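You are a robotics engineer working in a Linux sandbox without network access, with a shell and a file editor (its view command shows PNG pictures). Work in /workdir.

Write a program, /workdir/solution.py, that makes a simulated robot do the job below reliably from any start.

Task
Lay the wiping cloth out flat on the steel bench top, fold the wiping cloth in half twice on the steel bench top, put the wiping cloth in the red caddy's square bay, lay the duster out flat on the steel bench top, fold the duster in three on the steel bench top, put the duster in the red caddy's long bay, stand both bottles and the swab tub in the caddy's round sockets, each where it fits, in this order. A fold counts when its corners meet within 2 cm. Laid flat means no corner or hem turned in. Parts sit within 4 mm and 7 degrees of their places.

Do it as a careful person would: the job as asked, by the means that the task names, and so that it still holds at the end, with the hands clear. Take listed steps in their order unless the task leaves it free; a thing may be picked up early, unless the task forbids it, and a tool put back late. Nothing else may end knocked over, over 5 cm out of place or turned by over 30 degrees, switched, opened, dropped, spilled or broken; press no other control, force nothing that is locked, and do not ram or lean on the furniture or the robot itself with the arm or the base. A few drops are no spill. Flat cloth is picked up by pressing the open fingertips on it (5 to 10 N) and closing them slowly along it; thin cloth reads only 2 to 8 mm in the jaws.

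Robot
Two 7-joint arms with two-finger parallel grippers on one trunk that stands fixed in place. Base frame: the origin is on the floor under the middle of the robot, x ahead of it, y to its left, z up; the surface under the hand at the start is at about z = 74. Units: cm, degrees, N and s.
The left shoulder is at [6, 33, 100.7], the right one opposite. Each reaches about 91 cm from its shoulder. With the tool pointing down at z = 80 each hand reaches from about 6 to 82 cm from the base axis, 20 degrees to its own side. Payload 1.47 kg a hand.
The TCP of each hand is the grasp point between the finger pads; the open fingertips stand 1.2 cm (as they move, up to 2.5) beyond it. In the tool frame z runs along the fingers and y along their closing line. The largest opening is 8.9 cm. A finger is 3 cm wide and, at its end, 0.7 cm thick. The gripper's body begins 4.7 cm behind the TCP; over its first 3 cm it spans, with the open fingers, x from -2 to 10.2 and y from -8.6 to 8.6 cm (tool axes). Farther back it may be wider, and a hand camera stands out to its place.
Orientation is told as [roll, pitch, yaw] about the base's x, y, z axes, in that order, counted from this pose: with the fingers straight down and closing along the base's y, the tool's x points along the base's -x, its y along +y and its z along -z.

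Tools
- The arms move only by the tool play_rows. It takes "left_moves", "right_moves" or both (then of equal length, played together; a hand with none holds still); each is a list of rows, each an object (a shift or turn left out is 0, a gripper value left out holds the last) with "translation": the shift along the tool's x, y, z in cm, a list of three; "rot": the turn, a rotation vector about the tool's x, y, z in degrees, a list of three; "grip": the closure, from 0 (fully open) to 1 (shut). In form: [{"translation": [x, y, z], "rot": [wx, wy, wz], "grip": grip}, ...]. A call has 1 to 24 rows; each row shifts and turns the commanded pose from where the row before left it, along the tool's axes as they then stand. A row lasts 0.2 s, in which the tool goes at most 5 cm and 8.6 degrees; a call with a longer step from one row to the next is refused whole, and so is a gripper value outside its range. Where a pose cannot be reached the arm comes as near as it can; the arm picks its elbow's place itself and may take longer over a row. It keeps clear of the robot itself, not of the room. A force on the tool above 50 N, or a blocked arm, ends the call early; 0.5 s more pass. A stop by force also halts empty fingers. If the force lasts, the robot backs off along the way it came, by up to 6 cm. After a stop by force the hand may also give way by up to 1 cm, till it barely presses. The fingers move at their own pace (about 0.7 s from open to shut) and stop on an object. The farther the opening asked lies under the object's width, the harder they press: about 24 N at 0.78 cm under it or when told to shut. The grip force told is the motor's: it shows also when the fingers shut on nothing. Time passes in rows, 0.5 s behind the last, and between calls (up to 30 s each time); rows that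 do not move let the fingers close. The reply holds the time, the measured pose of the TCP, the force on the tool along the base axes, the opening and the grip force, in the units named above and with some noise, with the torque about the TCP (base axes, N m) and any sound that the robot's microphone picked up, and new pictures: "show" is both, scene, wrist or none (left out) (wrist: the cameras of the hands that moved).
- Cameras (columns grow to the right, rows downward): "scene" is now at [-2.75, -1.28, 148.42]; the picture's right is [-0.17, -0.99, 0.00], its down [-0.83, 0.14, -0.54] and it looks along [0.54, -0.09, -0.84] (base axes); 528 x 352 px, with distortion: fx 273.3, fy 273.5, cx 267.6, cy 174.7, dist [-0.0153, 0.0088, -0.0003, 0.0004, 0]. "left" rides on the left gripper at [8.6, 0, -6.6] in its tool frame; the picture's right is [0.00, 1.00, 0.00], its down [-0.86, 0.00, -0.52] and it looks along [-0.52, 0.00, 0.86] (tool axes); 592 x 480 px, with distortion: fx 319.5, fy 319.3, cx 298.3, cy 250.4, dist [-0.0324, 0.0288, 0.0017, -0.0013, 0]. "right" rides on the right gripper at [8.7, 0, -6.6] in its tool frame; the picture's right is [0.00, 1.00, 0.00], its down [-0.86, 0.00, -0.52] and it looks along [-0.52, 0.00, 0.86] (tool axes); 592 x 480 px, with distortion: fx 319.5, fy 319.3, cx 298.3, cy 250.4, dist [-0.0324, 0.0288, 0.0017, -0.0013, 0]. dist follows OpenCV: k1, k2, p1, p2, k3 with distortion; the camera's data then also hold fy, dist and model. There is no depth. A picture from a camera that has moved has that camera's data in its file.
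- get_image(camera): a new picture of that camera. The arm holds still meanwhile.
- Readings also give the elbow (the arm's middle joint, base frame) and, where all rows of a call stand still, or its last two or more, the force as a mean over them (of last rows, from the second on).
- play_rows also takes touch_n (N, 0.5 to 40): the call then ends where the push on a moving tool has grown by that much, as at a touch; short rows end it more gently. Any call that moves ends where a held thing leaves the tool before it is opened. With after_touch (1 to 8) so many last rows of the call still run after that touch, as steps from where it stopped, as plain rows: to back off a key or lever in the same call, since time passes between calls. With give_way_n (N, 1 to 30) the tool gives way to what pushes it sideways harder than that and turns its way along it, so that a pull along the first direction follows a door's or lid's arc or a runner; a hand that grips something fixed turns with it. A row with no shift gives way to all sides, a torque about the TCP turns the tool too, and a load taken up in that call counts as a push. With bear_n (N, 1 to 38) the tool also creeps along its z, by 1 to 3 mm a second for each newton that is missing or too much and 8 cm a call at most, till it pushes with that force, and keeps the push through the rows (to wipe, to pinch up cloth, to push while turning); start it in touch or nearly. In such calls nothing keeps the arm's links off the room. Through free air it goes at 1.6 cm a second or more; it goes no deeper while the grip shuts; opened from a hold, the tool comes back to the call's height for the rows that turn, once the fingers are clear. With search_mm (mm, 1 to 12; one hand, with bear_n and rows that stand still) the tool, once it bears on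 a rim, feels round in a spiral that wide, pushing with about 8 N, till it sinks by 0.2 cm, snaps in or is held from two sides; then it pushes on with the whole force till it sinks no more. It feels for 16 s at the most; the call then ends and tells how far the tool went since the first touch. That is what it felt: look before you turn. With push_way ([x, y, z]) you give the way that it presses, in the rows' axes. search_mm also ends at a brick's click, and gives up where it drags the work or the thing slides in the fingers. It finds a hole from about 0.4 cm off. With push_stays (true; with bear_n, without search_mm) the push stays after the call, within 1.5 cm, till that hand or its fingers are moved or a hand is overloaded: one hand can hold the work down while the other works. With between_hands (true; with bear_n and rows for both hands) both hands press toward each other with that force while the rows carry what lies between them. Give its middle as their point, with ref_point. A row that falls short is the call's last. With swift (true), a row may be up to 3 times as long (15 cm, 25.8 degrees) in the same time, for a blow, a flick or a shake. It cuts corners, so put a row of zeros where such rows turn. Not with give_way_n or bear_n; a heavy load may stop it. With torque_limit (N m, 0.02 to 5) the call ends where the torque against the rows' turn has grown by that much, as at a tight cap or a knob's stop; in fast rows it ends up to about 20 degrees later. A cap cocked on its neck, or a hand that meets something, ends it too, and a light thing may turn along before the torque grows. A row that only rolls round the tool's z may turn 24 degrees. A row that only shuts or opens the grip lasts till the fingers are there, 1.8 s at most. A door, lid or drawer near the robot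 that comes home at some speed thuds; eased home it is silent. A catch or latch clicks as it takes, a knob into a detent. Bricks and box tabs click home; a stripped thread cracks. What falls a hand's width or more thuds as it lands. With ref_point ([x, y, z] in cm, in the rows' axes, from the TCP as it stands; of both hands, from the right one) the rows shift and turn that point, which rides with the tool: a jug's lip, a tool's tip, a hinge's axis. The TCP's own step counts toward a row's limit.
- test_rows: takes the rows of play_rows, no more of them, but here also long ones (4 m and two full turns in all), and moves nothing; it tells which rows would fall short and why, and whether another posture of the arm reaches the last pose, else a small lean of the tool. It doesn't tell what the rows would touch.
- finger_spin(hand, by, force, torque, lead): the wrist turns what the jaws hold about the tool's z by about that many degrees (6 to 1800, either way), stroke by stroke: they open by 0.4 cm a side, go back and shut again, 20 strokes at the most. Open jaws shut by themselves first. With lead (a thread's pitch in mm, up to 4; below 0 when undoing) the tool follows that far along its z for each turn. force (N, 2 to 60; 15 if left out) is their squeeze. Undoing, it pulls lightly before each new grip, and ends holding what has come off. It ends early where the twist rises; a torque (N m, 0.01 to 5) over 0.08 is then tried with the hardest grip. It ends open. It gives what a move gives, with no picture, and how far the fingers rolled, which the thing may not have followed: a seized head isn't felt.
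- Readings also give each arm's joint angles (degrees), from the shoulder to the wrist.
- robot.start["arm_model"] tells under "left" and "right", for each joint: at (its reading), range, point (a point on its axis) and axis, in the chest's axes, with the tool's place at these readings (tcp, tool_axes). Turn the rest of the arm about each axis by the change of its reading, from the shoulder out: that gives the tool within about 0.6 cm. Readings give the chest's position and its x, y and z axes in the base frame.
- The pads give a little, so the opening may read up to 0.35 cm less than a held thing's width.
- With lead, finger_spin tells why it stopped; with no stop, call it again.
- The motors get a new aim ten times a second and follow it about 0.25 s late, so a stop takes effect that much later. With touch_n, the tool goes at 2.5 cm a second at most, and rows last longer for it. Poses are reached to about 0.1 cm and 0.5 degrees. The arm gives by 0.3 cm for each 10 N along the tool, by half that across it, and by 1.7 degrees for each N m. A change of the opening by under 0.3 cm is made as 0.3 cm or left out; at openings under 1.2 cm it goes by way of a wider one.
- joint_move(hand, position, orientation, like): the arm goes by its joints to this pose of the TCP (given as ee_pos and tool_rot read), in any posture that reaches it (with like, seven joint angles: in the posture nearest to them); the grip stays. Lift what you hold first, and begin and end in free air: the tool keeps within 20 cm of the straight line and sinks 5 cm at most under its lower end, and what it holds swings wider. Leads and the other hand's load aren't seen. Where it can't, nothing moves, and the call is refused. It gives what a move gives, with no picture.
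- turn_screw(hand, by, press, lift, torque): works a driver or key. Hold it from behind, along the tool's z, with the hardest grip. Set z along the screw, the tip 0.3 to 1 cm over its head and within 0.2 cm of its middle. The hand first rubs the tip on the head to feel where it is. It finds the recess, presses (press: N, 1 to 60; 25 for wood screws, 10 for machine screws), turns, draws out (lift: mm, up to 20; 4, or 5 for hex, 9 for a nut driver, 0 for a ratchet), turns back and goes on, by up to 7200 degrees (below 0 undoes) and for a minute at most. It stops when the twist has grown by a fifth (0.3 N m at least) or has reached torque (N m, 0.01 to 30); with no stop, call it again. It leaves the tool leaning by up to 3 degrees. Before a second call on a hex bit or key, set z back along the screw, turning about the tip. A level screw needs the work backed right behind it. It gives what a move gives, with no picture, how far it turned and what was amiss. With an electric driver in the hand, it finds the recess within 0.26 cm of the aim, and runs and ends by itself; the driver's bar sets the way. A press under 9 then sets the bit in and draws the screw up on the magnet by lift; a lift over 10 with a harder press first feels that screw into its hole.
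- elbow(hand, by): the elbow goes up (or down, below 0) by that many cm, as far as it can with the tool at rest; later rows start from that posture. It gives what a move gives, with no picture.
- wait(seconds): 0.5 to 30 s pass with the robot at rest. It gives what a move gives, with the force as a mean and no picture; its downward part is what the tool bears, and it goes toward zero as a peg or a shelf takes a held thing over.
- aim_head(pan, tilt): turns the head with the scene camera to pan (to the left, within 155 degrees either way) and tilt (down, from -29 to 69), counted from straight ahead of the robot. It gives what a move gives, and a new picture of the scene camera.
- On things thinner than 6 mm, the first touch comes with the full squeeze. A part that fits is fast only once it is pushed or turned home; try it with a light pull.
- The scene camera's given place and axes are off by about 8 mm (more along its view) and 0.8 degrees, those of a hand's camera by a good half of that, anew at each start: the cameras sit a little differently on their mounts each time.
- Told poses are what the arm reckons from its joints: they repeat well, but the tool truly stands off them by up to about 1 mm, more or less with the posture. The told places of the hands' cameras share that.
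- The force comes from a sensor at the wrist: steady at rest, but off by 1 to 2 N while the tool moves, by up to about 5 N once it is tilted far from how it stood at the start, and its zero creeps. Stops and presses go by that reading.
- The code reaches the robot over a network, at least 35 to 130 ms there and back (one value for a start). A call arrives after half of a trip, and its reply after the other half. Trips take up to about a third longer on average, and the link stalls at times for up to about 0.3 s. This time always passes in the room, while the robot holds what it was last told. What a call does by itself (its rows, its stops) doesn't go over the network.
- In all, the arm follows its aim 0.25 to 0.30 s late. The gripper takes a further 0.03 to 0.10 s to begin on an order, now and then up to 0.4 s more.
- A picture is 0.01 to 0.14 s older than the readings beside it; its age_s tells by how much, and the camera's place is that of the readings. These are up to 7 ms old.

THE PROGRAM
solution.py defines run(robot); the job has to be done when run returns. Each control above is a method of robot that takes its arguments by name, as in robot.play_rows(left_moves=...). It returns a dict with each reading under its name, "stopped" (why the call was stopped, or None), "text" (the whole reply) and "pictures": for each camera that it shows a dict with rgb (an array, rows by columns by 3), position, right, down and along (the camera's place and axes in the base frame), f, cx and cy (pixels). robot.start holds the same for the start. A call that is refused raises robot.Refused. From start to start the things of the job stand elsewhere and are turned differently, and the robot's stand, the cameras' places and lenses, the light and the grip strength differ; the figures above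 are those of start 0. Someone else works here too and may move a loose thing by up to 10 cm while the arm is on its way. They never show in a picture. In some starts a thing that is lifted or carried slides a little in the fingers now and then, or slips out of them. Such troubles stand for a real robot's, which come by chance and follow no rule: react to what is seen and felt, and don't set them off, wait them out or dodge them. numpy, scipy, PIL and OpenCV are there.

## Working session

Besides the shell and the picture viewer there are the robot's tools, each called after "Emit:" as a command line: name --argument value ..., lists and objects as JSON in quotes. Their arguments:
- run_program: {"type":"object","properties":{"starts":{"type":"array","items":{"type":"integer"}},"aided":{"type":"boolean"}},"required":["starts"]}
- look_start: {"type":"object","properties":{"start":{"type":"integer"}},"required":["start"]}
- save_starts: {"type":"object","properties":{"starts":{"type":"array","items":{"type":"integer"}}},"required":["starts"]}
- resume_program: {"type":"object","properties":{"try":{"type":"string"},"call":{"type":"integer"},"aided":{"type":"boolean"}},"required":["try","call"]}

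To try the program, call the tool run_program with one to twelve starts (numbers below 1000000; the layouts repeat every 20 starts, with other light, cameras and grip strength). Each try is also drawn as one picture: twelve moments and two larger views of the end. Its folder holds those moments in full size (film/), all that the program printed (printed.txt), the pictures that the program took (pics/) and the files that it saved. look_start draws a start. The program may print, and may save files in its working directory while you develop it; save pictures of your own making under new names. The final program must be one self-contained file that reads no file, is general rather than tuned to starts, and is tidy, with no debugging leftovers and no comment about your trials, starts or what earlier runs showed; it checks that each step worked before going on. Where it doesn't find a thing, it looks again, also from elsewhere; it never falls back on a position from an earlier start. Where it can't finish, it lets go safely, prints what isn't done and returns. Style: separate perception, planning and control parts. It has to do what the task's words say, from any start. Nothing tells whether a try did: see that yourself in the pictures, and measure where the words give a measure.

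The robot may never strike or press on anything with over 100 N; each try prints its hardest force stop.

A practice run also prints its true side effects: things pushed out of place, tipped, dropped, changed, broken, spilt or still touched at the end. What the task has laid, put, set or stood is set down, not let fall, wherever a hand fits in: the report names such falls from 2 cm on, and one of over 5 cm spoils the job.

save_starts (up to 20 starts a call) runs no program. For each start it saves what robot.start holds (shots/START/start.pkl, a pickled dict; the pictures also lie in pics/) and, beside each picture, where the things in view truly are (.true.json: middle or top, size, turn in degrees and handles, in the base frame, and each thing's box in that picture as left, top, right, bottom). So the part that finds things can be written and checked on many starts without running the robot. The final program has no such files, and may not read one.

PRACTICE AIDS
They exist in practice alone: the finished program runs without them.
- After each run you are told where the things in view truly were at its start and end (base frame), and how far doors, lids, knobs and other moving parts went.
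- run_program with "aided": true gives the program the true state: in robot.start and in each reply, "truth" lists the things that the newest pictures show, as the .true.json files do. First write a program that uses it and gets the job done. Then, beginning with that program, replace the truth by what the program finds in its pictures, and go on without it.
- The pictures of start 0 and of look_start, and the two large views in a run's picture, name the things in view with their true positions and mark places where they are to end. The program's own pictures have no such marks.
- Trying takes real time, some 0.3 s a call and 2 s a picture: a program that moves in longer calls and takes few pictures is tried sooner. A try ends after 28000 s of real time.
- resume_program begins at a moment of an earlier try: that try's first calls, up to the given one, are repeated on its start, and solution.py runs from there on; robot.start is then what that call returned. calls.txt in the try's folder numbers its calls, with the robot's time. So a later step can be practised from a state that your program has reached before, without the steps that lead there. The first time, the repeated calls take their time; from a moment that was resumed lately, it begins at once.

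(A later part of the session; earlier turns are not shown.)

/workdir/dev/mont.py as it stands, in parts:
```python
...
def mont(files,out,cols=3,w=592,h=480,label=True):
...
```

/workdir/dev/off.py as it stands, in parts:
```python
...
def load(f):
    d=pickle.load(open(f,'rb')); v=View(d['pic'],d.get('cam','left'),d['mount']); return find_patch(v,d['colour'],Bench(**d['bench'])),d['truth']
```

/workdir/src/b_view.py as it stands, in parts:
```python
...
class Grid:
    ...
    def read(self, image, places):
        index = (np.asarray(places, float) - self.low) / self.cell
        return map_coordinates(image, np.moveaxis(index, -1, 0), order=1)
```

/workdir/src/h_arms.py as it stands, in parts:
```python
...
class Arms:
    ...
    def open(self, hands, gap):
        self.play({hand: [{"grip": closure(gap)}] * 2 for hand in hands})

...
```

```bash
cd /workdir; cat src/h_arms.py
```

```text
# ================================================================ control

TIME_ALLOWED = 2000.0
SMALL_TURN = 30.0


class Arms:
    """Moves the two hands and takes pictures."""

    def __init__(self, robot):
        self.robot = robot
        self.readings = dict(robot.start)
        self.mounts = {}
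        self.lane = (-41.0, 48.0)
        self.deadline = self.readings["time"] + TIME_ALLOWED

    def call(self, tool, **arguments):
        if self.readings["time"] > self.deadline:
            raise OutOfTime("the job takes too long")
        try:
            reply = getattr(self.robot, tool)(**arguments)
        except self.robot.Refused as refusal:
            raise Trouble(f"{tool} was refused: {refusal}") from refusal
        self.readings.update(reply)
        return reply

    def look(self, camera):
        picture = self.call("get_image", camera=camera)["pictures"][camera]
        return View(picture, camera, self.mounts.get(camera, np.zeros(6)))

    def opening(self, hand):
        return self.readings[hand + "_grip_width"]

    def force(self, hand):
        return np.array(self.readings[hand + "_wrist_force"], float)

    def pose(self, hand):
        tcp = np.array(self.readings[hand + "_ee_pos"], float)
        turn = Rotation.from_euler("xyz", self.readings[hand + "_tool_rot"], degrees=True)
        along = turn.apply([0, 0, -1])
        lean = unit(along[:2]) * math.degrees(math.acos(min(1.0, -along[2])))
        level = Rotation.from_rotvec([-lean[1], lean[0], 0], degrees=True) * turn
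        roll = self.readings[hand + "_joint angles"][6] * (1 if hand == "left" else -1)
        return Pose(tcp + FINGERTIP * along, wrap(heading(level.apply([1, 0, 0])), middle_yaw(hand, tcp) + roll), lean)

    def poses(self, hands=HANDS):
        return {hand: self.pose(hand) for hand in hands}

    def play(self, rows, **options):
        return self.call("play_rows", **{hand + "_moves": moves for hand, moves in rows.items()}, **options)

    def rows(self, hand, path):
        rows, last = [], self.pose(hand)
        for pose in path:
            rows.append({"translation": (last.axes.T @ (pose.tcp - last.tcp)).tolist(),
                         "rot": Rotation.from_matrix(last.axes.T @ pose.axes).as_rotvec(degrees=True).tolist()})
            if pose.gap is not None:
                rows[-1]["grip"] = closure(pose.gap)
            last = pose
        return rows

    def follow(self, waypoints, step=4.2, turn=7.5, **options):
        """Move through waypoints (hand -> Pose) on straight lines. Returns why it was stopped, or None."""
        last, path = self.poses(waypoints[0]), []
        for goal in waypoints:
            goal = {hand: within_reach(hand, pose) for hand, pose in goal.items()}
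            count = max(math.ceil(max(apart(goal[hand].tcp, last[hand].tcp) / step, 1,
                                      math.hypot(goal[hand].yaw - last[hand].yaw,
                                                 apart(goal[hand].lean, last[hand].lean)) / turn)) for hand in goal)
            path += [{hand: last[hand].blend(goal[hand], (k + 1) / count) for hand in goal} for k in range(count)]
            last = goal
        for first in range(0, len(path), 24):
            part = path[first:first + 24]
            stopped = self.play({hand: self.rows(hand, [row[hand] for row in part]) for hand in last},
                                **options)["stopped"]
            if stopped:
                return stopped
            if any(apart(self.pose(hand).tip, pose.tip) > 1.5 for hand, pose in part[-1].items()):
                return "a hand fell short"
        return None

    def move(self, *waypoints, **options):
        stopped = self.follow(waypoints, **options)
        if stopped:
            raise Trouble(stopped)

    def elbow_out(self, hand):
        """How far the elbow stands sideways off the line from the shoulder to the hand."""
        shoulder = SHOULDERS[hand][:2]
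        return abs(across(unit(self.pose(hand).xy - shoulder)) @ (self.readings[hand + "_elbow"][:2] - shoulder))

    def spin(self, yaws):
        """Turn hands on the spot by their joints, which also sets their elbows upright."""
        for hand, yaw in yaws.items():
            pose = self.pose(hand)
            if abs(yaw - pose.yaw) > SMALL_TURN or self.elbow_out(hand) > 9:
                pose = pose.but(yaw=yaw)
                turn = Rotation.from_matrix(pose.axes @ np.diag([-1.0, 1.0, -1.0])).as_euler("xyz", degrees=True)
                self.call("joint_move", hand=hand, position=pose.tcp.tolist(), orientation=turn.tolist(),
                          like=upright_posture(hand, pose))

    def travel(self, goals):
        """Take hands up, over and down to their goals, keeping them off each other."""
        goals = {hand: within_reach(hand, pose) for hand, pose in goals.items()}
        if any(self.pose(hand).tip[2] < TRAVEL_HEIGHT - 1 for hand in goals):
            self.move({hand: pose.raised_to(max(pose.tip[2], TRAVEL_HEIGHT)) for hand, pose in self.poses(goals).items()})
        over = {hand: pose.raised_to(max(pose.tip[2], TRAVEL_HEIGHT)) for hand, pose in goals.items()}
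        yaws = {hand: pose.yaw for hand, pose in goals.items()}
        turned = {hand: self.pose(hand).but(yaw=yaw) for hand, yaw in yaws.items()}
        unturned = {hand: pose.but(yaw=self.pose(hand).yaw) for hand, pose in over.items()}
        if not self._may_spin(turned) or not self._free([turned, over]):
            there = self._free([unturned, over]) and all(wrist_strain(*item) < 165 for item in unturned.items())
            self.move(unturned if there else {hand: aside(hand, pose) for hand, pose in self.poses().items()})
        self.spin(yaws)
        self.move(over, goals)

    def _may_spin(self, turned):
        now = self.poses()
        spinning = [hand for hand, pose in turned.items() if abs(pose.yaw - now[hand].yaw) > SMALL_TURN]
        return not spinning or (apart(now["left"].xy, now["right"].xy) > 25 and all(
            self.lane[0] < now[hand].xy[1] < self.lane[1] and wrist_strain(hand, turned[hand]) < 165 for hand in spinning))

    def _free(self, waypoints):
        last = self.poses()
        for goal in waypoints:
            goal = {**last, **goal}
            for share in np.linspace(0.1, 1, 10):
                if hands_room({hand: last[hand].blend(goal[hand], share) for hand in HANDS}) < 0.5:
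                    return False
            last = goal
        return True

    def open(self, hands, gap):
        self.play({hand: [{"grip": closure(gap)}] * 2 for hand in hands})

    def rise(self, hands, by=8.0):
        self.follow([{hand: pose.moved(up=by) for hand, pose in self.poses(hands).items()}], step=2.5)

    def _onto_cloth(self, poses, top):
        self.follow([{hand: pose.raised_to(top + 0.4 - fingers_short(pose.gap or 0) + 0.025 * apart(pose.lean, 0))
                      for hand, pose in poses.items()}], step=3)

    def _bear(self, force, *phases):
        """Press on cloth. In each phase the fingers go through some openings while the hands shift evenly."""
        rows = {hand: [{}] * 3 for hand in phases[0]}
        for phase in phases:
            for hand, (gaps, shift) in phase.items():
                step = (self.pose(hand).axes.T @ at(np.divide(shift, len(gaps)), 0)).tolist()
                rows[hand] += [{"grip": closure(gap), "translation": step} for gap in gaps]
        self.play({hand: moves + [{}] * 2 for hand, moves in rows.items()}, bear_n=force)

    def pinch(self, grips, force, top=TABLE + 0.2, shifts=None, slack=0.0):
        """Press the open fingertips on cloth and shut them along it. Tells whether every hand holds some."""
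        self._onto_cloth(grips, top)
        self._bear(force, {hand: (np.linspace(pose.gap, 0, 7)[1:], (shifts or {}).get(hand, (0, 0)))
                           for hand, pose in grips.items()})
        for _ in range(3):
            before = {hand: self.opening(hand) for hand in grips}
            if max(before.values()) < 0.35:
                break
            self.play({hand: [{"grip": 1.0}] * 3 for hand in grips}, bear_n=3.0)
            if all(before[hand] - self.opening(hand) < 0.05 for hand in grips):
                break
        poses = self.poses(grips)
        middle = np.mean([pose.xy for pose in poses.values()], axis=0)
        self.follow([{hand: pose.moved(slack * unit(middle - pose.xy), up=1.5) for hand, pose in poses.items()}], step=0.8)
        return self.hold_cloth(grips)

    def hold_cloth(self, hands):
        return all(self.opening(hand) > 0.09 for hand in hands)

    def smooth(self, poses, outward, gaps, force, pull=0.0, top=TABLE + 0.1):
        """Hold cloth down with one finger and stroke it outward with the other by opening the hand to its gap.

        Two hands first draw the cloth between them straight by `pull` each."""
        self._onto_cloth({hand: pose.but(lean=pose.lean + 1.2 * outward[hand]) for hand, pose in poses.items()}, top)
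        middle = np.mean([pose.xy for pose in poses.values()], axis=0)
        begin = {hand: pose.gap or 0.0 for hand, pose in poses.items()}
        draw = {hand: ([begin[hand]] * 3, pull * unit(pose.xy - middle)) for hand, pose in poses.items()}
        stroke = {hand: (np.linspace(begin[hand], gaps[hand], 9)[1:], outward[hand] * (gaps[hand] - begin[hand]) / 2)
                  for hand in poses}
        self._bear(force, *([draw, stroke] if pull else [stroke]))
        self.rise(poses, 6.0)

    def unpinch(self, hands, gap, force=5.0, top=TABLE):
        """Let go by opening the fingers while they press on the cloth, which draws out the pinched ridge."""
        self._onto_cloth(self.poses(hands), top)
        self._bear(force, dict.fromkeys(hands, (np.linspace(0, gap, 7)[1:], (0, 0))))
        self.rise(hands)

    def let_go(self, hands, gap):
        """Let go by opening the fingers where they are."""
        self.open(hands, gap)
        self.rise(hands)

    def slide(self, hand, grip, shift):
        """Press on a cloth and push it over the bench."""
        self._onto_cloth({hand: grip}, TABLE + 0.5)
        self._bear(4.0, {hand: ([grip.gap] * min(19, math.ceil(apart(shift, 0) / 1.5) + 1), shift)})
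        self.rise([hand])

    def tauten(self, longest):
        """Draw the hands apart until the cloth between them is straight. Returns their distance."""
        line = unit(self.pose("left").xy - self.pose("right").xy)

        def span():
            return apart(self.pose("left").xy, self.pose("right").xy)

        def tension():
            return float((self.force("right") - self.force("left"))[:2] @ line) / 2

        def widen(by, **options):
            self.follow([{hand: self.pose(hand).moved(line * way * by / 2) for hand, way in zip(HANDS, (1, -1))}],
                        **options)

        slack = tension()
        for _ in range(6):
            if span() > longest - 0.3 or not self.hold_cloth(HANDS):
                break
            widen(min(9.0, longest - span()), step=0.2, touch_n=2.2)
            if tension() - slack > 0.6:
                widen(-0.2)
                break
        return span()


def closure(gap):
    return float(np.clip(1 - gap / WIDEST, 0, 1))
```

```bash
cd /workdir; cat src/j_cloth.py
```

```text
# ================================================================ the job

class Workplace:
    """The bench, the caddy and the free part of the bench top."""

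    def __init__(self, arms):
        self.arms = arms
        self.bench = self.caddy = self.centre = None

    def survey(self):
        arms = self.arms
        arms.travel({"left": Pose(np.array([32.0, 45.0, 106.0]), 0.0), "right": Pose(np.array([35.0, -40.0, 106.0]), 0.0)})
        scene = arms.look("scene")
        rough = rough_caddy(scene)
        if rough is None:
            raise Trouble("the caddy is not in view")
        bench = find_bench(scene, rough)
        arms.lane = (bench.right + 5, bench.left - 3)
        views = []
        for shift, yaw, height in (((0, 4), 70, 36), ((0, 4), 180, 36), ((8, 0), 180, 28), ((0, 2), 290, 36)):
            arms.travel({"right": Pose(at(rough.middle + shift, TABLE + height), yaw, gap=WIDEST)})
            views.append(arms.look("right"))
        arms.travel({"right": Pose(at([30, rough.middle[1] - 5], TABLE + 34), 180)})
        for yaw in (180, 270):
            arms.travel({"left": Pose(at(rough.middle + [2, 30], TABLE + 34), yaw, np.array([0.0, -20.0]), WIDEST)})
            views.append(arms.look("left"))
        self.caddy, mounts = fit_caddy(views, rough, HANDS)
        arms.mounts.update(mounts)
        dx, dy = self.caddy.middle - rough.middle
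        self.bench = Bench(bench.near + dx, bench.far + dx, bench.right + dy, bench.left + dy)
        self.centre = work_centre(self.bench, self.caddy)

    def rest(self, hand):
        """Where a hand waits."""
        y = max(self.centre[1] + 30, 38) if hand == "left" else min(self.centre[1] - 32, -25)
        return Pose(at([36, y], TABLE + 24), 180 if hand == "right" else 270, gap=WIDEST)


class ClothWork:
    """Flattens, folds and stows one cloth."""

    def __init__(self, arms, place, cloth):
        self.arms, self.place, self.cloth = arms, place, cloth
        self.whereabouts = self.doubted = None
        self.released, self.misses = [], 0

    def see(self, height=50.0):
        """The whole cloth, seen from above."""
        arms, bench = self.arms, self.place.bench
        for attempt in range(5):
            if self.whereabouts is None:
                patch = find_patch(arms.look("scene"), self.cloth.colour, bench, 1.0)
                self.whereabouts = self.place.centre if patch is None else patch.middle
            arms.travel({"left": view_pose("left", self.whereabouts, (270, 180)[attempt // 2 % 2], height),
                         "right": self.place.rest("right")})
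            patch = find_patch(arms.look("left"), self.cloth.colour, bench)
            self.whereabouts = None if patch is None else patch.box()[0]
            if patch is not None and patch.whole:
                return patch
            height = min(height + 5, 55)
        raise Trouble(f"the {self.cloth.name} is not in view")

    def approach(self, grips, patch):
        """Bring the hands over their grips. Tells whether the cloth still lies as it was seen."""
        waiting = {hand: self.place.rest(hand) for hand in HANDS if hand not in grips}
        self.arms.travel({**waiting, **{hand: pose.raised_to(TABLE + 9) for hand, pose in grips.items()}})
        hand = next(iter(grips))
        seen_twice = self.doubted is not None and apart(self.doubted, patch.middle) < 0.8
        unmoved = seen_twice or lies_as_seen(patch, self.arms.look(hand), self.cloth.colour, grips[hand].xy)
        self.doubted = None if unmoved else patch.middle
        return unmoved

    def slide_to(self, patch, spot):
        """Push the cloth to a spot by the part of it that goes first."""
        shift = spot - patch.middle
        shift *= min(1.0, 28 / apart(shift, 0))
        inner = patch.grid.places(np.argwhere(patch.inside > min(2.5, 0.8 * patch.inside.max()))[:, ::-1])
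        lead = inner[np.argmax((inner - patch.middle) @ unit(shift) - 0.5 * np.abs((inner - patch.middle) @ across(unit(shift))))]
        for hand in HANDS:
            grips = easiest_grips({hand: [pose for pose in pinch_poses(hand, lead, shift, 1.5)
                                          if in_reach(hand, pose.moved(shift, up=3))]})
            if grips:
                if self.approach(grips, patch):
                    self.arms.slide(hand, grips[hand], shift)
                    self.whereabouts = patch.middle + shift
                return
        raise Trouble(f"the {self.cloth.name} is out of reach")

    def lay_flat(self):
        """Spread and smooth the cloth until it lies flat. Returns its patch and quad."""
        smoothed, stale, widest, last = 0, 0, 0.0, 10.0
        for attempt in range(self.tries):
            patch = self.see()
            quad = fit_quad(patch)
            off = unevenness(patch, quad, self.cloth)
            if off < 0.6 + 0.12 * smoothed + 0.03 * attempt:
                return patch, quad
            stale = 0 if patch.area > 1.08 * widest else stale + 1
            widest = max(widest, patch.area)
            hems_out = off < 4.5 and quad.sides.min() > self.cloth.side - 3.2
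            plan = hems_out and smoothed < 5 and (smoothed < 2 or off < max(last - 0.2, 1.3)) and plan_smoothing(quad, self.cloth)
            if plan:
                self.smooth(patch, *plan)
            elif stale > 2 and patch.area < 0.6 * self.cloth.side ** 2:
                self.shake_loose(patch, attempt)
                stale, widest = 0, 0.0
            else:
                with contextlib.suppress(Slip):
                    self.open_further(patch, quad)
            smoothed, last = smoothed + 1 if plan else 0, off
        raise Trouble(f"the {self.cloth.name} doesn't lie flat")

    def smooth(self, patch, poses, outward, gaps):
        if self.approach(poses, patch):
            self.arms.smooth(poses, outward, gaps, 7.0, pull=0.6)

    def open_further(self, patch, quad):
        centre, pairs = self.place.centre, ranked_pairs(patch, quad, self.cloth, self.released)
        astray = apart(patch.middle, centre) > 10
        for worth, a, b in pairs:
            if worth < (0.7 if astray else 0.0) * pairs[0][0]:
                break
            plan = plan_spread(patch, a, b, centre, NIPS[self.misses % len(NIPS)])
            if plan:
                return self.spread(plan) if self.approach(plan.grips, patch) else None
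        return self.slide_to(patch, centre) if astray else self.shake_loose(patch, 0)

    def spread(self, plan):
        """Pinch two tips, let the cloth hang taut between them and draw it out over the bench."""
        arms, centre, side = self.arms, self.place.centre, self.cloth.side

        def release():
            poses = arms.poses()
            self.released = [pose.xy for pose in poses.values()]
            arms.smooth(poses, {hand: toward(heading(-plan.inward[hand]) + pose.yaw - plan.grips[hand].yaw)
                                for hand, pose in poses.items()}, dict.fromkeys(HANDS, 6.8), 5.0)

        if not arms.pinch(plan.grips, plan.nip.force, slack=0.8,
                          shifts={hand: inward * plan.nip.shift for hand, inward in plan.inward.items()}):
            release()
            self.released, self.misses = [], self.misses + 1
            return
        self.misses, self.whereabouts = 0, centre
        held, line = arms.poses(), toward(LAY_HEADING + 90)
        swing = wrap(heading(line) - heading(held["left"].xy - held["right"].xy))
        span = max(apart(held["left"].xy, held["right"].xy) - 0.8, 10.5)
        yaws = {hand: pose.yaw + swing for hand, pose in held.items()}
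        self.carry([{hand: pose.moved(up=14) for hand, pose in held.items()}], step=2.0)
        self.carry([carried(arms.poses(), at(centre, TABLE + 19), swing / 2),
                    side_by_side(at(centre, TABLE + 20), line, span, yaws)], step=3)
        span = arms.tauten(math.sqrt(2) * side - 2)
        for share in (1.0, 0.6, 0.3, 0.0):
            yaws = {hand: pose.yaw + swing + share * (plan.turns[hand] - swing) for hand, pose in held.items()}
            if hands_room(side_by_side(at(centre, TABLE), line, span, yaws)) > 1.5:
                break
        hang = side - 1.5 if span < side - 1 else 0.75 * side
        path = [side_by_side(point, line, span, yaws)
                for point in drawing_path(centre + plan.way * (hang / 2 - 1.5), plan.way, hang, 6.5)]
        self.carry([side_by_side(at(centre, TABLE + hang), line, span, yaws), *path[:1] * 4], step=3)
        self.carry(path[1:], step=2.2)
        release()

    def carry(self, waypoints, **options):
        """Move with the cloth. Where that fails or a hand loses it, lay it down and give the step up."""
        hands = list(waypoints[0])
        stopped = "the cloth slipped" if not self.arms.hold_cloth(hands) else self.arms.follow(waypoints, **options)
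        if stopped or not self.arms.hold_cloth(hands):
            self.put_down()
            raise Slip(f"the {self.cloth.name} had to be put down: {stopped or 'it slipped'}")

    def put_down(self):
        """Lay whatever the hands still hold on the free bench top."""
        arms = self.arms
        holding = [hand for hand in HANDS if arms.hold_cloth([hand]) and arms.opening(hand) < 2.0]
        self.whereabouts, self.released = None, []
        if len(holding) == 1 and arms.pose(holding[0]).tip[2] > TABLE + 6:
            hand = holding[0]
            other = HANDS[hand == "left"]
            arms.follow([{other: aside(other, arms.pose(other)).but(gap=WIDEST)}])
            way, yaw = toward(90 if hand == "left" else -90), arms.pose(hand).yaw
            path = drawing_path(self.place.centre + 13 * way, way, self.cloth.side, 2.0)
            arms.follow([{hand: Pose(point, yaw)} for point in path], step=3)
        elif holding:
            arms.follow([carried(arms.poses(holding), at(self.place.centre, arms.pose(holding[0]).tip[2])),
                         carried(arms.poses(holding), at(self.place.centre + [8, 0], TABLE + 1.0))], step=3)
        if holding:
            arms.let_go(holding, 5.0)

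    def shake_loose(self, patch, choice):
        """Lift the top layer alone near a tip, so that folds fall out, and lay the cloth down again."""
        tips = find_tips(patch)
        for tip in tips[choice % len(tips):] + tips:
            grips = easiest_grips({"left": pinch_poses("left", tip.place + 4.0 * tip.inward, tip.inward, 4.0)})
            if grips:
                if self.approach(grips, patch):
                    if self.arms.pinch(grips, 7.0, TABLE + 0.5):
                        self.arms.rise(["left"], 28.0)
                    self.put_down()
                return
        self.slide_to(patch, self.place.centre)

    def take_by_line(self, patch, quad, share, way, layers):
        """Pinch a ridge along a fold line. Returns the line's middle, the way across it and the cloth's length that way."""
        arms = self.arms
        for gap, force in self.ridge_nips(layers):
            first, second, way, length = fold_line(quad, share, way)
            grips = line_grips(first, second, gap)
            if grips is None:
                raise Trouble(f"the fold line of the {self.cloth.name} is out of reach")
            if self.approach(grips, patch):
                if arms.pinch(grips, force, TABLE + 0.25 * layers) and (layers == 1 or min(map(arms.opening, HANDS)) > 0.35):
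                    return (first + second) / 2, way, length, gap
                arms.unpinch(HANDS, gap + 1.0, force)
            patch = self.see()
            quad = fit_quad(patch)
            if quad is None:
                break
        raise Trouble(f"the {self.cloth.name} can't be taken along its fold line")

    def ridge_nips(self, layers):
        return [(4.5, 7), (4.5, 9), (5.0, 11)] if layers == 1 else [(5.0, 13), (4.6, 17), (5.4, 20), (5.0, 24)]

    def halve(self, patch, quad, way, layers):
        """Lift the cloth along its middle, so that the halves hang together, and lay them down."""
        middle, now, length, gap = self.take_by_line(patch, quad, 0.5, way, layers)
        swing = wrap(heading(way) - heading(now))
        swing, way = (swing, way) if abs(swing) > 12 else (0.0, now)
        held, hang = self.arms.poses(), (length - gap) / 2
        start = self.place.centre - way * (hang / 2 + 5 - gap / 4)
        path = [(0, hang + 2.5)] * 6 + [(0.7, hang + 1.2), (2.5, hang - 0.5), (hang + 3, 1.2 + 0.3 * layers),
                                        (hang + 5, 0.5 + 0.3 * layers)]
        self.carry([carried(held, at(middle, TABLE + hang + 2.5))], step=1.6)
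        self.note("hung")
        self.carry([carried(held, at(start, TABLE + hang + 2.5), swing)], step=1.5, turn=3)
        self.carry([carried(held, at(start + way * along, TABLE + z), swing) for along, z in path], step=1.2)
        self.arms.let_go(HANDS, 3.5)
        self.whereabouts = self.place.centre

    def fold_in_three(self, patch, quad):
        """Lift the cloth along a third and carry that ridge over to the far hem."""
        middle, way, length, gap = self.take_by_line(patch, quad, 1 / 3, toward(LAY_HEADING - 90), 1)
        held, flap = self.arms.poses(), length / 3 - gap / 2
        hinge = middle + way * flap
        path = [(flap * math.cos(angle), (flap + THIRD_LIFT) * math.sin(angle) + 0.9)
                for angle in np.radians([150, 120, 100, 90, 90, 90, 75, 60, 45, 30, 15, 0])]
        self.carry([carried(held, at(hinge + way * along, TABLE + z)) for along, z in path], step=1.1)
        self.arms.let_go(HANDS, 3.5)
        self.whereabouts = middle + way * length / 2

    def note(self, tag):
        pass


THIRD_LIFT = 0.6
```

```bash
cd /workdir; cat dev/hooks.py dev/draw.py; echo ------; cat dev/m5.py; echo -----; cat dev/m3.py; echo ----; cat dev/sheet.py dev/corners.py dev/off.py; cat shots/0/pics/000_scene.true.json | head -c 3000
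```

```text
# ---- dev hooks
import time as _time, pickle as _pickle, os as _os, traceback as _tb
np.set_printoptions(precision=1, suppress=True, linewidth=200)
_LOG = open("log.txt", "w"); _T0 = _time.time(); _N = [0]; _A = [None]; _os.makedirs("dbg", exist_ok=True)
def log(*a):
    s = _A[0].readings if _A[0] else {}
    print(f"[{_N[0]}] t={s.get('time', 0):.0f} r={_time.time() - _T0:.0f}", *a, file=_LOG, flush=True)
def truth(name):
    for t in _A[0].readings.get("truth") or []:
        if t["name"] == name: return t
REAL_LIMIT = [1300]; VERBOSE = [0]
_call = Arms.call
def _logged(self, tool, **k):
    if _time.time() - _T0 > REAL_LIMIT[0]: log("WATCHDOG"); raise OutOfTime("watchdog")
    if tool == "joint_move": _before = self.readings["time"]
    _A[0] = self; rep = _call(self, tool, **k); _N[0] += 1
    for cam, pic in rep.get("pictures", {}).items(): self.last_picture = pic
    extra = [l for l in rep["text"].split("\n") if not l.startswith(("left_", "right_", "time", "chest", "head")) and "joints allow" not in l]
    extra = [l for l in extra if not l.startswith(("hardest press", "stops so far"))]
    if tool == "joint_move" and (VERBOSE[0] or np.abs(np.array(k["like"]) - rep[k["hand"] + "_joint angles"]).max() > 30): log("joint_move", k["hand"], np.array(k["like"]), np.array(rep[k["hand"] + "_joint angles"]), f"{rep['time'] - _before:.1f}s out {self.elbow_out(k['hand']):.1f}")
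    if "touch_n" in k and "as much as was asked;" in str(rep.get("stopped")): return rep
    if extra and tool not in ("get_image", "wait") and "bear_n" not in k: log("   !", " | ".join(extra)[:260])
    elif rep.get("stopped"): log("   ! stopped", rep["stopped"])
    return rep
Arms.call = _logged
def state(tag, hands=HANDS):
    a = _A[0]
    log(tag, *[f"| {h[0]} tip {a.pose(h).tip} yaw {a.pose(h).yaw:.0f} F {a.force(h)} w {a.opening(h)}" for h in hands])
_follow = Arms.follow
def _follow2(self, wp, *a, **k):
    r = _follow(self, wp, *a, **k)
    if r and "touch_n" not in k: state("   follow: " + str(r)[:60] + " goal " + str({h: (p.tip, round(p.yaw)) for h, p in wp[-1].items()}), list(wp[0]))
    return r
Arms.follow = _follow2
_pinch = Arms.pinch
def _pinch2(self, grips, *a, **k):
    r = _pinch(self, grips, *a, **k); log("pinched", a[:1], [self.opening(h) for h in grips]); return r
Arms.pinch = _pinch2
def corner_errors(t, q):
    if q is None: return None
    C = np.array(t["own_corners"]); return np.array([np.hypot(*(q.corners - c[:2]).T).min() for c in C]), C[:, 2] - 74
_see = ClothWork.see
_LAST = {}
def _see2(self, *a, **k):
    p = _see(self, *a, **k); t = truth(self.cloth.name) or {}; q = fit_quad(p)
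    log("SEE", self.cloth.colour, f"area {p.area / self.cloth.side ** 2:.2f}", "open", t.get("lies_open"), "top", t.get("top_z"),
        f"sides {q.sides} dents {q.dents} wav {q.waviness:.1f} skew {q.skew:.1f}" if q else "", f"short {corner_errors(t, q)[0]}" if q and t and t.get("lies_open", 0) > .88 else "")
    _pickle.dump(dict(pic=self.arms.last_picture, mount=self.arms.mounts.get("left"), truth=t, colour=self.cloth.colour, bench=vars(self.place.bench)), open(f"dbg/{_N[0]:04d}.pkl", "wb"))
    _LAST.update(p=p, t=t, n=_N[0]); show()
    return p
ClothWork.see = _see2
def show(marks=()):
    p, t = _LAST["p"], _LAST["t"]
    cv2.imwrite(f"dbg/{_LAST['n']:04d}.png", draw_patch(p, t.get("own_corners"), marks=marks, text=f"{_os.getcwd().split('start')[-1]}:{_LAST['n']} {t.get('lies_open')}"))
_approach = ClothWork.approach
def _approach2(self, grips, patch):
    show([g.xy for g in grips.values()]); r = _approach(self, grips, patch)
    if not r: log("MOVED")
    return r
ClothWork.approach = _approach2
def guarded(f, *a, **k):
    try: return f(*a, **k)
    except Trouble as e: log("TROUBLE", e)
    except OutOfTime: raise
    except Exception: log(_tb.format_exc())

_taut = Arms.tauten
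def _t2(self, *a):
    r = _taut(self, *a); log(f"taut {r:.1f}", self.opening("left"), self.opening("right")); return r
Arms.tauten = _t2
def _note(self, tag):
    self.arms.look("scene"); t = truth(self.cloth.name) or {}
    judge(tag, self.cloth.name)
ClothWork.note = _note
def start_number():
    import re; return int(re.search(r"start(\d+)", _os.getcwd()).group(1))
def resumed(robot, run):
    import glob
    arms = Arms(robot); _A[0] = arms; place = Workplace(arms)
    d = _pickle.load(open(sorted(glob.glob(f"/workdir/runs/{run}_start{start_number()}/dbg/*.pkl"))[0], "rb"))
    arms.mounts["left"] = d["mount"]; place.bench = b = Bench(**d["bench"])
    arms.lane = (b.right + 5, b.left - 3)
    mid = np.array([(b.near + b.far) / 2, (b.left + b.right) / 2])
    place.caddy = Caddy(np.round(mid / 5) * 5 + [1 - 15.5, -34.5], 0.0, np.array([15.8, 16.2]))
    place.centre = work_centre(b, place.caddy)
    return arms, place
def run(robot):
    global _T0; _T0 = _time.time()
    try: guarded(main, robot)
    except OutOfTime: pass

def snap(tag, hands=HANDS):
    for h in hands:
        _A[0].look(h); cv2.imwrite(f"dbg/s{_N[0]:04d}_{tag}_{h}.jpg", np.asarray(_A[0].last_picture["rgb"])[200:, 130:470, ::-1])

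def judge(tag, name):
    t = truth(name)
    if not t: return log("JUDGE", tag, "not in view")
    C = np.array(t["own_corners"]); D = np.linalg.norm(C[:, None] - C[None], axis=2)
    if name == "duster":
        k = 0 if D[0, 1] > D[0, 3] else 1; C = np.roll(C, -k, 0); u = unit((C[1] - C[0] + C[2] - C[3])[:2]); v = across(u)
        log("JUDGE", tag, f"len {D[k, (k + 1) % 4]:.1f} {D[(k + 2) % 4, (k + 3) % 4]:.1f} across", np.abs([(C[3] - C[0])[:2] @ v, (C[2] - C[1])[:2] @ v]), "along", np.array([(C[3] - C[0])[:2] @ u, (C[2] - C[1])[:2] @ u]), "z", C[:, 2] - 74, t["lies_open"], t["top_z"], t["centre"])
    else: log("JUDGE", tag, "pairs", np.array([D[0, 1], D[2, 3], D[0, 3], D[1, 2], D[0, 2], D[1, 3]]), "z", C[:, 2] - 74, t["lies_open"], t["top_z"], t["centre"])
def _wrap(name):
    f = getattr(ClothWork, name)
    def g(self, *a, **k):
        log(">", name); return f(self, *a, **k)
    setattr(ClothWork, name, g)
for _n in ("smooth", "shake_loose", "put_down", "slide_to"): _wrap(_n)
def draw_patch(p, truth=None, half=25, marks=(), text=""):
    g = Grid(p.middle - half, p.middle + half, half / 200)
    im = np.clip(p.view.from_above([p.view.rgb], g, TABLE + .2)[0][::-1, ::-1, ::-1] * 1.35, 0, 255).astype(np.uint8).copy()
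    px = lambda q: tuple(int(v) for v in (len(im) - 1 - (np.array(q[:2]) - g.low) / g.cell)[::-1])
    for t in find_tips(p):
        cv2.line(im, px(t.place), px(t.place - 1.5 * t.inward), (0, 0, 255), 1)
        cv2.putText(im, f"{t.quality*100:.0f}", px(t.place - 2.5 * t.inward + [-.5, 1]), 0, .55, (0, 0, 200), 2)
    for i, c in enumerate(truth or []):
        cv2.circle(im, px(c), 4, (0, 255, 0) if c[2] < 74.7 else (255, 0, 255), 1)
    for m in marks: cv2.drawMarker(im, px(m), (255, 255, 255), cv2.MARKER_CROSS, 12, 2)
    cv2.putText(im, text, (3, 16), 0, .55, (0, 0, 0), 2)
    return im
------
REAL_LIMIT[0] = 1500
STARTS = [0, 1, 2, 3, 4, 6, 7, 8, 13, 14, 15, 16]
def stow(w, patch, kind, gap, force, bay, way):
    arms = w.arms; quad = fit_quad(patch); first, second, out, length = fold_line(quad, 1.0, toward(LAY_HEADING + 180))
    log("STOW", kind, gap, force, length); edge = (first + second) / 2
    inset = gap / 2 + (-0.8 if kind == "lip" else 1.2); spot = edge - out * inset
    turn = wrap(heading(way) - heading(out))
    grips = easiest_grips({"right": pinch_poses("right", spot, out, gap)}, lambda h, p: Pose(at(bay, TABLE), p.yaw + turn))
    w.approach(grips, patch)
    arms.pinch(grips, force, TABLE + 0.8)
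    p = arms.pose("right"); yaw = p.yaw + turn
    hang = length - inset - gap / 2
    end = bay + way * (hang - length / 2 + (0.6 if kind == "lip" else 0.2))
    arms.follow([{"right": p.moved(-out * hang * .3, up=hang * .6)}, {"right": p.moved(-out * hang * .7, up=hang + 6)}], step=1.5); w.note("lifted")
    pts = drawing_path(end, way, hang, 1.0, CADDY_FLOOR + .3)
    arms.follow([{"right": Pose(pts[0] + [0, 0, 3], yaw)}], step=2.2, turn=5)
    arms.follow([{"right": Pose(q, yaw)} for q in pts[:1] * 4 + pts[1:]], step=1.2)
    if kind == "lip": arms.let_go(["right"], 3.0)
    else: arms.smooth(arms.poses(["right"]), {"right": way}, {"right": gap + .5}, 6.0, top=CADDY_FLOOR + .5)
    arms.travel({"right": view_pose("right", bay, 180, 40)})
    v = arms.look("right"); _LAST.update(p=find_patch(v, w.cloth.colour, w.place.bench, .8), t=truth(w.cloth.name), n=_N[0]); show()
    judge("stowed", w.cloth.name); log("bay", bay)
def main(robot):
    global THIRD_LIFT
    arms, place = resumed(robot, "023")
    n = STARTS.index(start_number())
    d = ClothWork(arms, place, DUSTER); w = ClothWork(arms, place, WIPING_CLOTH); c = place.caddy.middle
    w.slide_to(w.see(42), np.array([place.bench.near + 16, place.bench.left - 13]))
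    d.tries = 13; patch, quad = d.lay_flat()
    THIRD_LIFT = [0.6, 1.5][n % 2]; log("LIFT", THIRD_LIFT); d.fold_in_three(patch, quad)
    patch = d.see(42); judge("folded", "duster"); log("err", fold_error(fit_quad(patch), 26.9, 9.0))
    stow(d, patch, *[("lip", 6, 16), ("top", 5, 16), ("top", 7, 16), ("lip", 7.5, 22), ("top", 5, 24), ("top", 7, 12)][n // 2], c + [0, -9.6], toward(180))
    log("DONE")
-----
REAL_LIMIT[0] = 1100
GRIPS = dict(E=(4.0, 4, 0, 1.2, 10), H=(2.4, 4, 45, 2.0, 8), C=(1.4, 4, 0, 0.7, 7))
def setv(g):
    global CORNER_INSET, CORNER_GAP, CORNER_SLANT, CORNER_SHIFT, CORNER_FORCE
    CORNER_INSET, CORNER_GAP, CORNER_SLANT, CORNER_SHIFT, CORNER_FORCE = GRIPS[g]; log("VARIANT", g)
def stow(w, patch, kind, bay, way, out):
    arms = w.arms; middle, along, length, width = patch.box()
    reach = ((patch.outline - middle) @ out).max()
    log("STOW", kind, length, width)
    if kind in ("lip", "top"):
        gap = 5.0; spot = middle + out * (reach - (1.7 if kind == "lip" else 3.4)); closing = out
    else:
        gap = 7.5; spot = middle; closing = across(out)
    turn = wrap(heading(way) - heading(out))
    grips = easiest_grips({"right": pinch_poses("right", spot, closing, gap)}, lambda h, p: Pose(at(bay, TABLE), p.yaw + turn))
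    arms.travel({"left": Pose(np.array([36., 45, 100]), 270)})
    w.approach(grips, patch)
    arms.pinch(grips, 14, thickness=0.8)
    p = arms.pose("right"); yaw = p.yaw + turn
    if kind == "mid":
        arms.follow([{"right": p.moved(up=14)}], step=1.5); w.note("lifted"); 
        arms.follow([{"right": Pose(at(bay, TABLE + 16), yaw)}, {"right": Pose(at(bay, TABLE + 1.5), yaw)}], step=2.5, turn=5)
        arms.smooth_out(["right"], gap, 6, thickness=0.5, floor=CADDY_FLOOR)
    else:
        hang = 2 * reach - (4.3 if kind == "lip" else 5.9)
        end = bay + way * (hang - reach + (1.0 if kind == "lip" else 2.0))
        arms.follow([{"right": p.moved(-out * hang * .6, up=hang * .8)}, {"right": p.moved(-out * hang * .7, up=hang + 6)}], step=1.5); w.note("lifted")
        pts = [at(end - way * (hang + 1), TABLE + hang + 6)] + [at(end - way * (hang + 1), TABLE + hang + 2.5)] * 4 + [q + [0, 0, .6] for q in drawing_path(end, way, hang, 1.0)[1:]]
        arms.follow([{"right": Pose(pts[0], yaw)}], step=2.5, turn=5)
        arms.follow([{"right": Pose(q, yaw)} for q in pts[1:]], step=1.2)
        if kind == "lip": arms.drop_out(["right"], 3.5)
        else: arms.smooth_out(["right"], gap, 6, thickness=0.5, floor=CADDY_FLOOR)
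    arms.travel({"right": view_pose("right", bay, 90 if length > 20 else 180, 34)})
    v = arms.look("right"); _LAST.update(p=find_patch(v, w.cloth.colour, w.place.bench, .8), t=truth(w.cloth.name), n=_N[0]); show()
    log("STOWED", _LAST["t"]["own_corners"], _LAST["t"]["lies_open"], _LAST["t"]["top_z"])
def flat_enough(w, tries):
    for i in range(tries + 1):
        patch = w.see(); quad = fit_quad(patch)
        if lies_flat(patch, quad, w.cloth) or (i == tries and quad is not None and patch.area > .92 * w.cloth.side ** 2): return patch, quad
        if i < tries: guarded(w.open_further, patch, quad)
    raise Trouble("not flat")
def main(robot):
    global THIRD_LIFT
    arms = Arms(robot); _A[0] = arms; place = Workplace(arms); place.survey()
    k = [0, 1, 2, 3, 4, 6, 7, 8, 13, 14, 15, 16].index(start_number() % 20); n = k // 2
    setv("EHC"[n % 3])
    d = ClothWork(arms, place, DUSTER); w = ClothWork(arms, place, WIPING_CLOTH); c = place.caddy.middle
    if k % 2 == 0:
        d.slide_to(d.see(42), np.array([place.bench.near + 36, place.bench.left - 14]))
        patch, quad = flat_enough(w, 4)
        w.halve(patch, quad, LAY_HEADING, 1, 2.5, 4.5, 7, 1)
        patch = w.see(40); quad = fit_quad(patch)
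        gap, force = [(5, 13), (6.5, 13), (5.5, 16)][n // 2]; log("FOLD2", gap, force)
        w.halve(patch, quad, LAY_HEADING + 90, 1, 2.5, gap, force, 2)
        patch = w.see(36)
        stow(w, patch, ["lip", "top", "mid"][(n + n // 3) % 3], c + [-6.1, 6.5], toward(180), toward(LAY_HEADING + 180))
    else:
        w.slide_to(w.see(42), np.array([place.bench.near + 14, place.bench.left - 13]))
        patch, quad = flat_enough(d, 7)
        THIRD_LIFT = [0.6, 1.8][n % 2]; d.fold_in_three(patch, quad)
        patch = d.see(40)
        stow(d, patch, ["lip", "top", "mid"][(n + n // 3) % 3], c + [0, -9.6], toward(180), -patch.box()[1] * np.sign(patch.box()[1][1]))
    log("DONE")
----
import sys,glob,cv2,numpy as np,re
# sheet.py run [first] [count] [size] [starts]
r=sys.argv[1]; first=int(sys.argv[2]) if len(sys.argv)>2 else 0; n=int(sys.argv[3]) if len(sys.argv)>3 else 8; w=int(sys.argv[4]) if len(sys.argv)>4 else 220
ds=sorted(glob.glob(f'/workdir/runs/{r}_start*'),key=lambda d:int(d.split('start')[-1]))
if len(sys.argv)>5: ds=[d for d in ds if d.split('start')[-1] in sys.argv[5].split(',')]
rows=[]
for d in ds:
    fs=sorted(glob.glob(d+'/dbg/*.png'))[first:][:n]
    ims=[cv2.resize(cv2.imread(f),(w,w),interpolation=cv2.INTER_AREA) for f in fs]
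    rows.append(np.hstack(ims+[np.zeros((w,w,3),np.uint8)]*(n-len(ims))))
if n<=4 and len(rows)>4:
    k=8//n if n>1 else 6
    while len(rows)%k: rows.append(rows[0]*0)
    rows=[np.hstack(rows[i:i+k]) for i in range(0,len(rows),k)]
cv2.imwrite('/workdir/pics/m.png',np.vstack(rows))
exec(open('dev/off.py').read())
def corner_crops(f,label='',size=200):
    d=pickle.load(open(f,'rb')); v=View(d['pic'],d.get('cam','left'),d['mount']); C=np.array(d['truth']['own_corners']); out=[]
    m=C[:,:2].mean(0)
    for i,c in enumerate(C):
        c0=c[:2]+2*unit(m-c[:2]); g=Grid(c0-6,c0+6,12/size)
        im=v.from_above([v.rgb],g,74.2)[0][::-1,::-1,::-1]; gray=im[...,0] if d['colour']=='blue' else im[...,2]
        med=np.median(gray); im=np.clip((im-med)*2.2+150+(im.mean(2,keepdims=True)-im)*0.5,0,255).astype(np.uint8).copy()[:size,:size]
        px=tuple(int(x) for x in (size-1-(c[:2]-g.low)/g.cell)[::-1]); cv2.circle(im,px,3,(0,0,255),1)
        cv2.putText(im,f"{label} c{i} z{c[2]-74:.1f}",(2,14),0,.45,(0,0,255),1); out.append(im)
    return out
if __name__=='__main__':
    ims=[]
    for a in sys.argv[2:]:
        s,n=a.split(':'); ims+=corner_crops(f'runs/{sys.argv[1]}_start{s}/dbg/{int(n):04d}.pkl',a)
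    mont(ims,'pics/m.png',8,200,200)
import sys,pickle,numpy as np,cv2,time,json,glob
sys.path.insert(0,'/workdir/dev'); from mont import mont
exec(''.join(open(f).read() for f in sorted(glob.glob('/workdir/src/*.py'))))
exec(open('/workdir/dev/draw.py').read())
np.set_printoptions(precision=1,suppress=True,linewidth=200)
def load(f):
    d=pickle.load(open(f,'rb')); v=View(d['pic'],d.get('cam','left'),d['mount']); return find_patch(v,d['colour'],Bench(**d['bench'])),d['truth']
{"time_s": 0.0, "things": [{"name": "wiping cloth", "centre": [32.4, 20.4, 75.8], "corners": [[43.9, 12.1, 74.2], [39.1, 27.9, 74.1], [24.5, 28.3, 74.6], [38.2, 6.0, 74.8]], "top_z": 79.9, "own_corners": [[28.6, 28.5, 74.2], [30.3, 18.9, 74.1], [39.1, 6.9, 74.1], [39.1, 27.9, 74.1]], "lies_open": 0.34, "box": [134, 183, 220, 254]}, {"name": "steel bench top", "top": [56.0, -10.0, 74.0], "size": [128.0, 70.0], "yaw": -90.0}, {"name": "red caddy's square bay", "top": [34.4, -38.0, 74.4], "size": [18.6, 18.6], "yaw": -90.0}, {"name": "duster", "centre": [56.7, 19.1, 75.8], "corners": [[62.9, 22.0, 75.7], [55.7, 29.6, 74.5], [49.5, 21.5, 74.8], [58.2, 7.1, 74.1]], "top_z": 81.1, "own_corners": [[55.7, 29.6, 74.5], [56.5, 20.4, 74.1], [58.2, 7.1, 74.1], [54.9, 22.5, 77.9]], "lies_open": 0.24, "box": [145, 138, 213, 173]}, {"name": "red caddy's long bay", "top": [40.5, -54.1, 74.4], "size": [12.6, 30.8], "yaw": -90.0}, {"name": "degreaser bottle", "centre": [67.1, -54.5, 79.8], "size": [4.2, 4.2, 11.6], "yaw": -174.0, "tilt": 0, "foot_top_z": [74.0, 85.6], "box": [366, 81, 385, 111]}, {"name": "swab tub", "centre": [69.4, -25.1, 77.8], "size": [5.6, 5.6, 7.6], "yaw": 173.0, "tilt": 0, "foot_top_z": [74.0, 81.6], "box": [288, 92, 305, 118]}, {"name": "primer bottle", "centre": [79.9, -36.3, 79.0], "size":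 [3.0, 3.0, 10.0], "yaw": -106.0, "tilt": 0, "foot_top_z": [74.0, 84.0], "box": [313, 70, 323, 93]}, {"name": "caddy", "centre": [40.5, -44.5, 75.5], "size": [32.4, 31.6, 3.0], "yaw": -90.0, "tilt": 0, "foot_top_z": [74.0, 77.0], "box": [314, 121, 446, 218]}]}
```

View /workdir/start0/pics/000_scene.png

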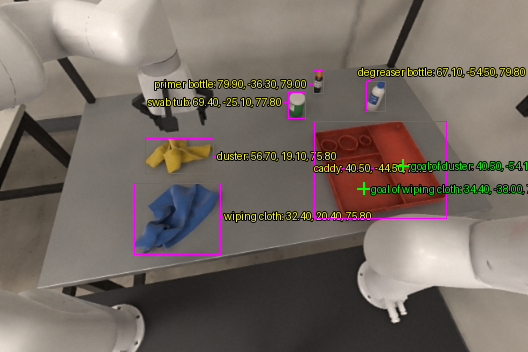

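```bash
cd /workdir; cat dev/mont.py; cat > /tmp/a.py <<'E'
exec(open('dev/off.py').read())
ims=[]
for s in (0,9,18):
    d=pickle.load(open(f'runs/012_start{s}/shots.pkl','rb'))
    for k in (2,5):
        ims.append(np.asarray(d['shots'][k]['pic']['rgb'])[...,::-1].copy())
mont(ims,'pics/m.png',3,592,480)
for s in range(20):
    T={t['name']:t for t in json.load(open(f'shots/{s}/pics/000_scene.true.json'))['things']}
    print(s,'bench',T['steel bench top']['top'][:2],'caddy',T['caddy']['centre'][:2],T['caddy']['yaw'],*[(n[:3],T[n]['centre'][:2],T[n]['size'][1:]) if n in T else None for n in ('degreaser bottle','swab tub','primer bottle')])
E
python3 /tmp/a.py
```

```text
import sys,cv2,numpy as np,glob,os
def mont(files,out,cols=3,w=592,h=480,label=True):
    ims=[]
    for f in files:
        im=cv2.imread(f) if isinstance(f,str) else f
        s=min(w/im.shape[1],h/im.shape[0]); im=cv2.resize(im,None,fx=s,fy=s,interpolation=cv2.INTER_AREA if s<1 else cv2.INTER_CUBIC)
        c=np.zeros((h,w,3),np.uint8); c[:im.shape[0],:im.shape[1]]=im
        if label and isinstance(f,str): cv2.putText(c,'/'.join(f.split('/')[-3::2]).replace('.png','') if '/pics/' in f or '/film/' in f else '/'.join(f.split('/')[-2:]),(4,14),0,0.45,(255,255,255),1)
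        ims.append(c)
    while len(ims)%cols: ims.append(np.zeros((h,w,3),np.uint8))
    cv2.imwrite(out,np.vstack([np.hstack(ims[i:i+cols]) for i in range(0,len(ims),cols)]))
if __name__=='__main__':
    a=sys.argv[1:]; cols=int(a[0]); w=int(a[1]); mont(a[2:],'/workdir/pics/m.png',cols,w,int(w*480/592))
0 bench [56.0, -10.0] caddy [40.5, -44.5] -90.0 ('deg', [67.1, -54.5], [4.2, 11.6]) ('swa', [69.4, -25.1], [5.6, 7.6]) ('pri', [79.9, -36.3], [3.0, 10.0])Traceback (most recent call last):
  File "/tmp/a.py", line 10, in <module>
    print(s,'bench',T['steel bench top']['top'][:2],'caddy',T['caddy']['centre'][:2],T['caddy']['yaw'],*[(n[:3],T[n]['centre'][:2],T[n]['size'][1:]) if n in T else None for n in ('degreaser bottle','swab tub','primer bottle')])
                                                            ~^^^^^^^^^
KeyError: 'caddy'
```

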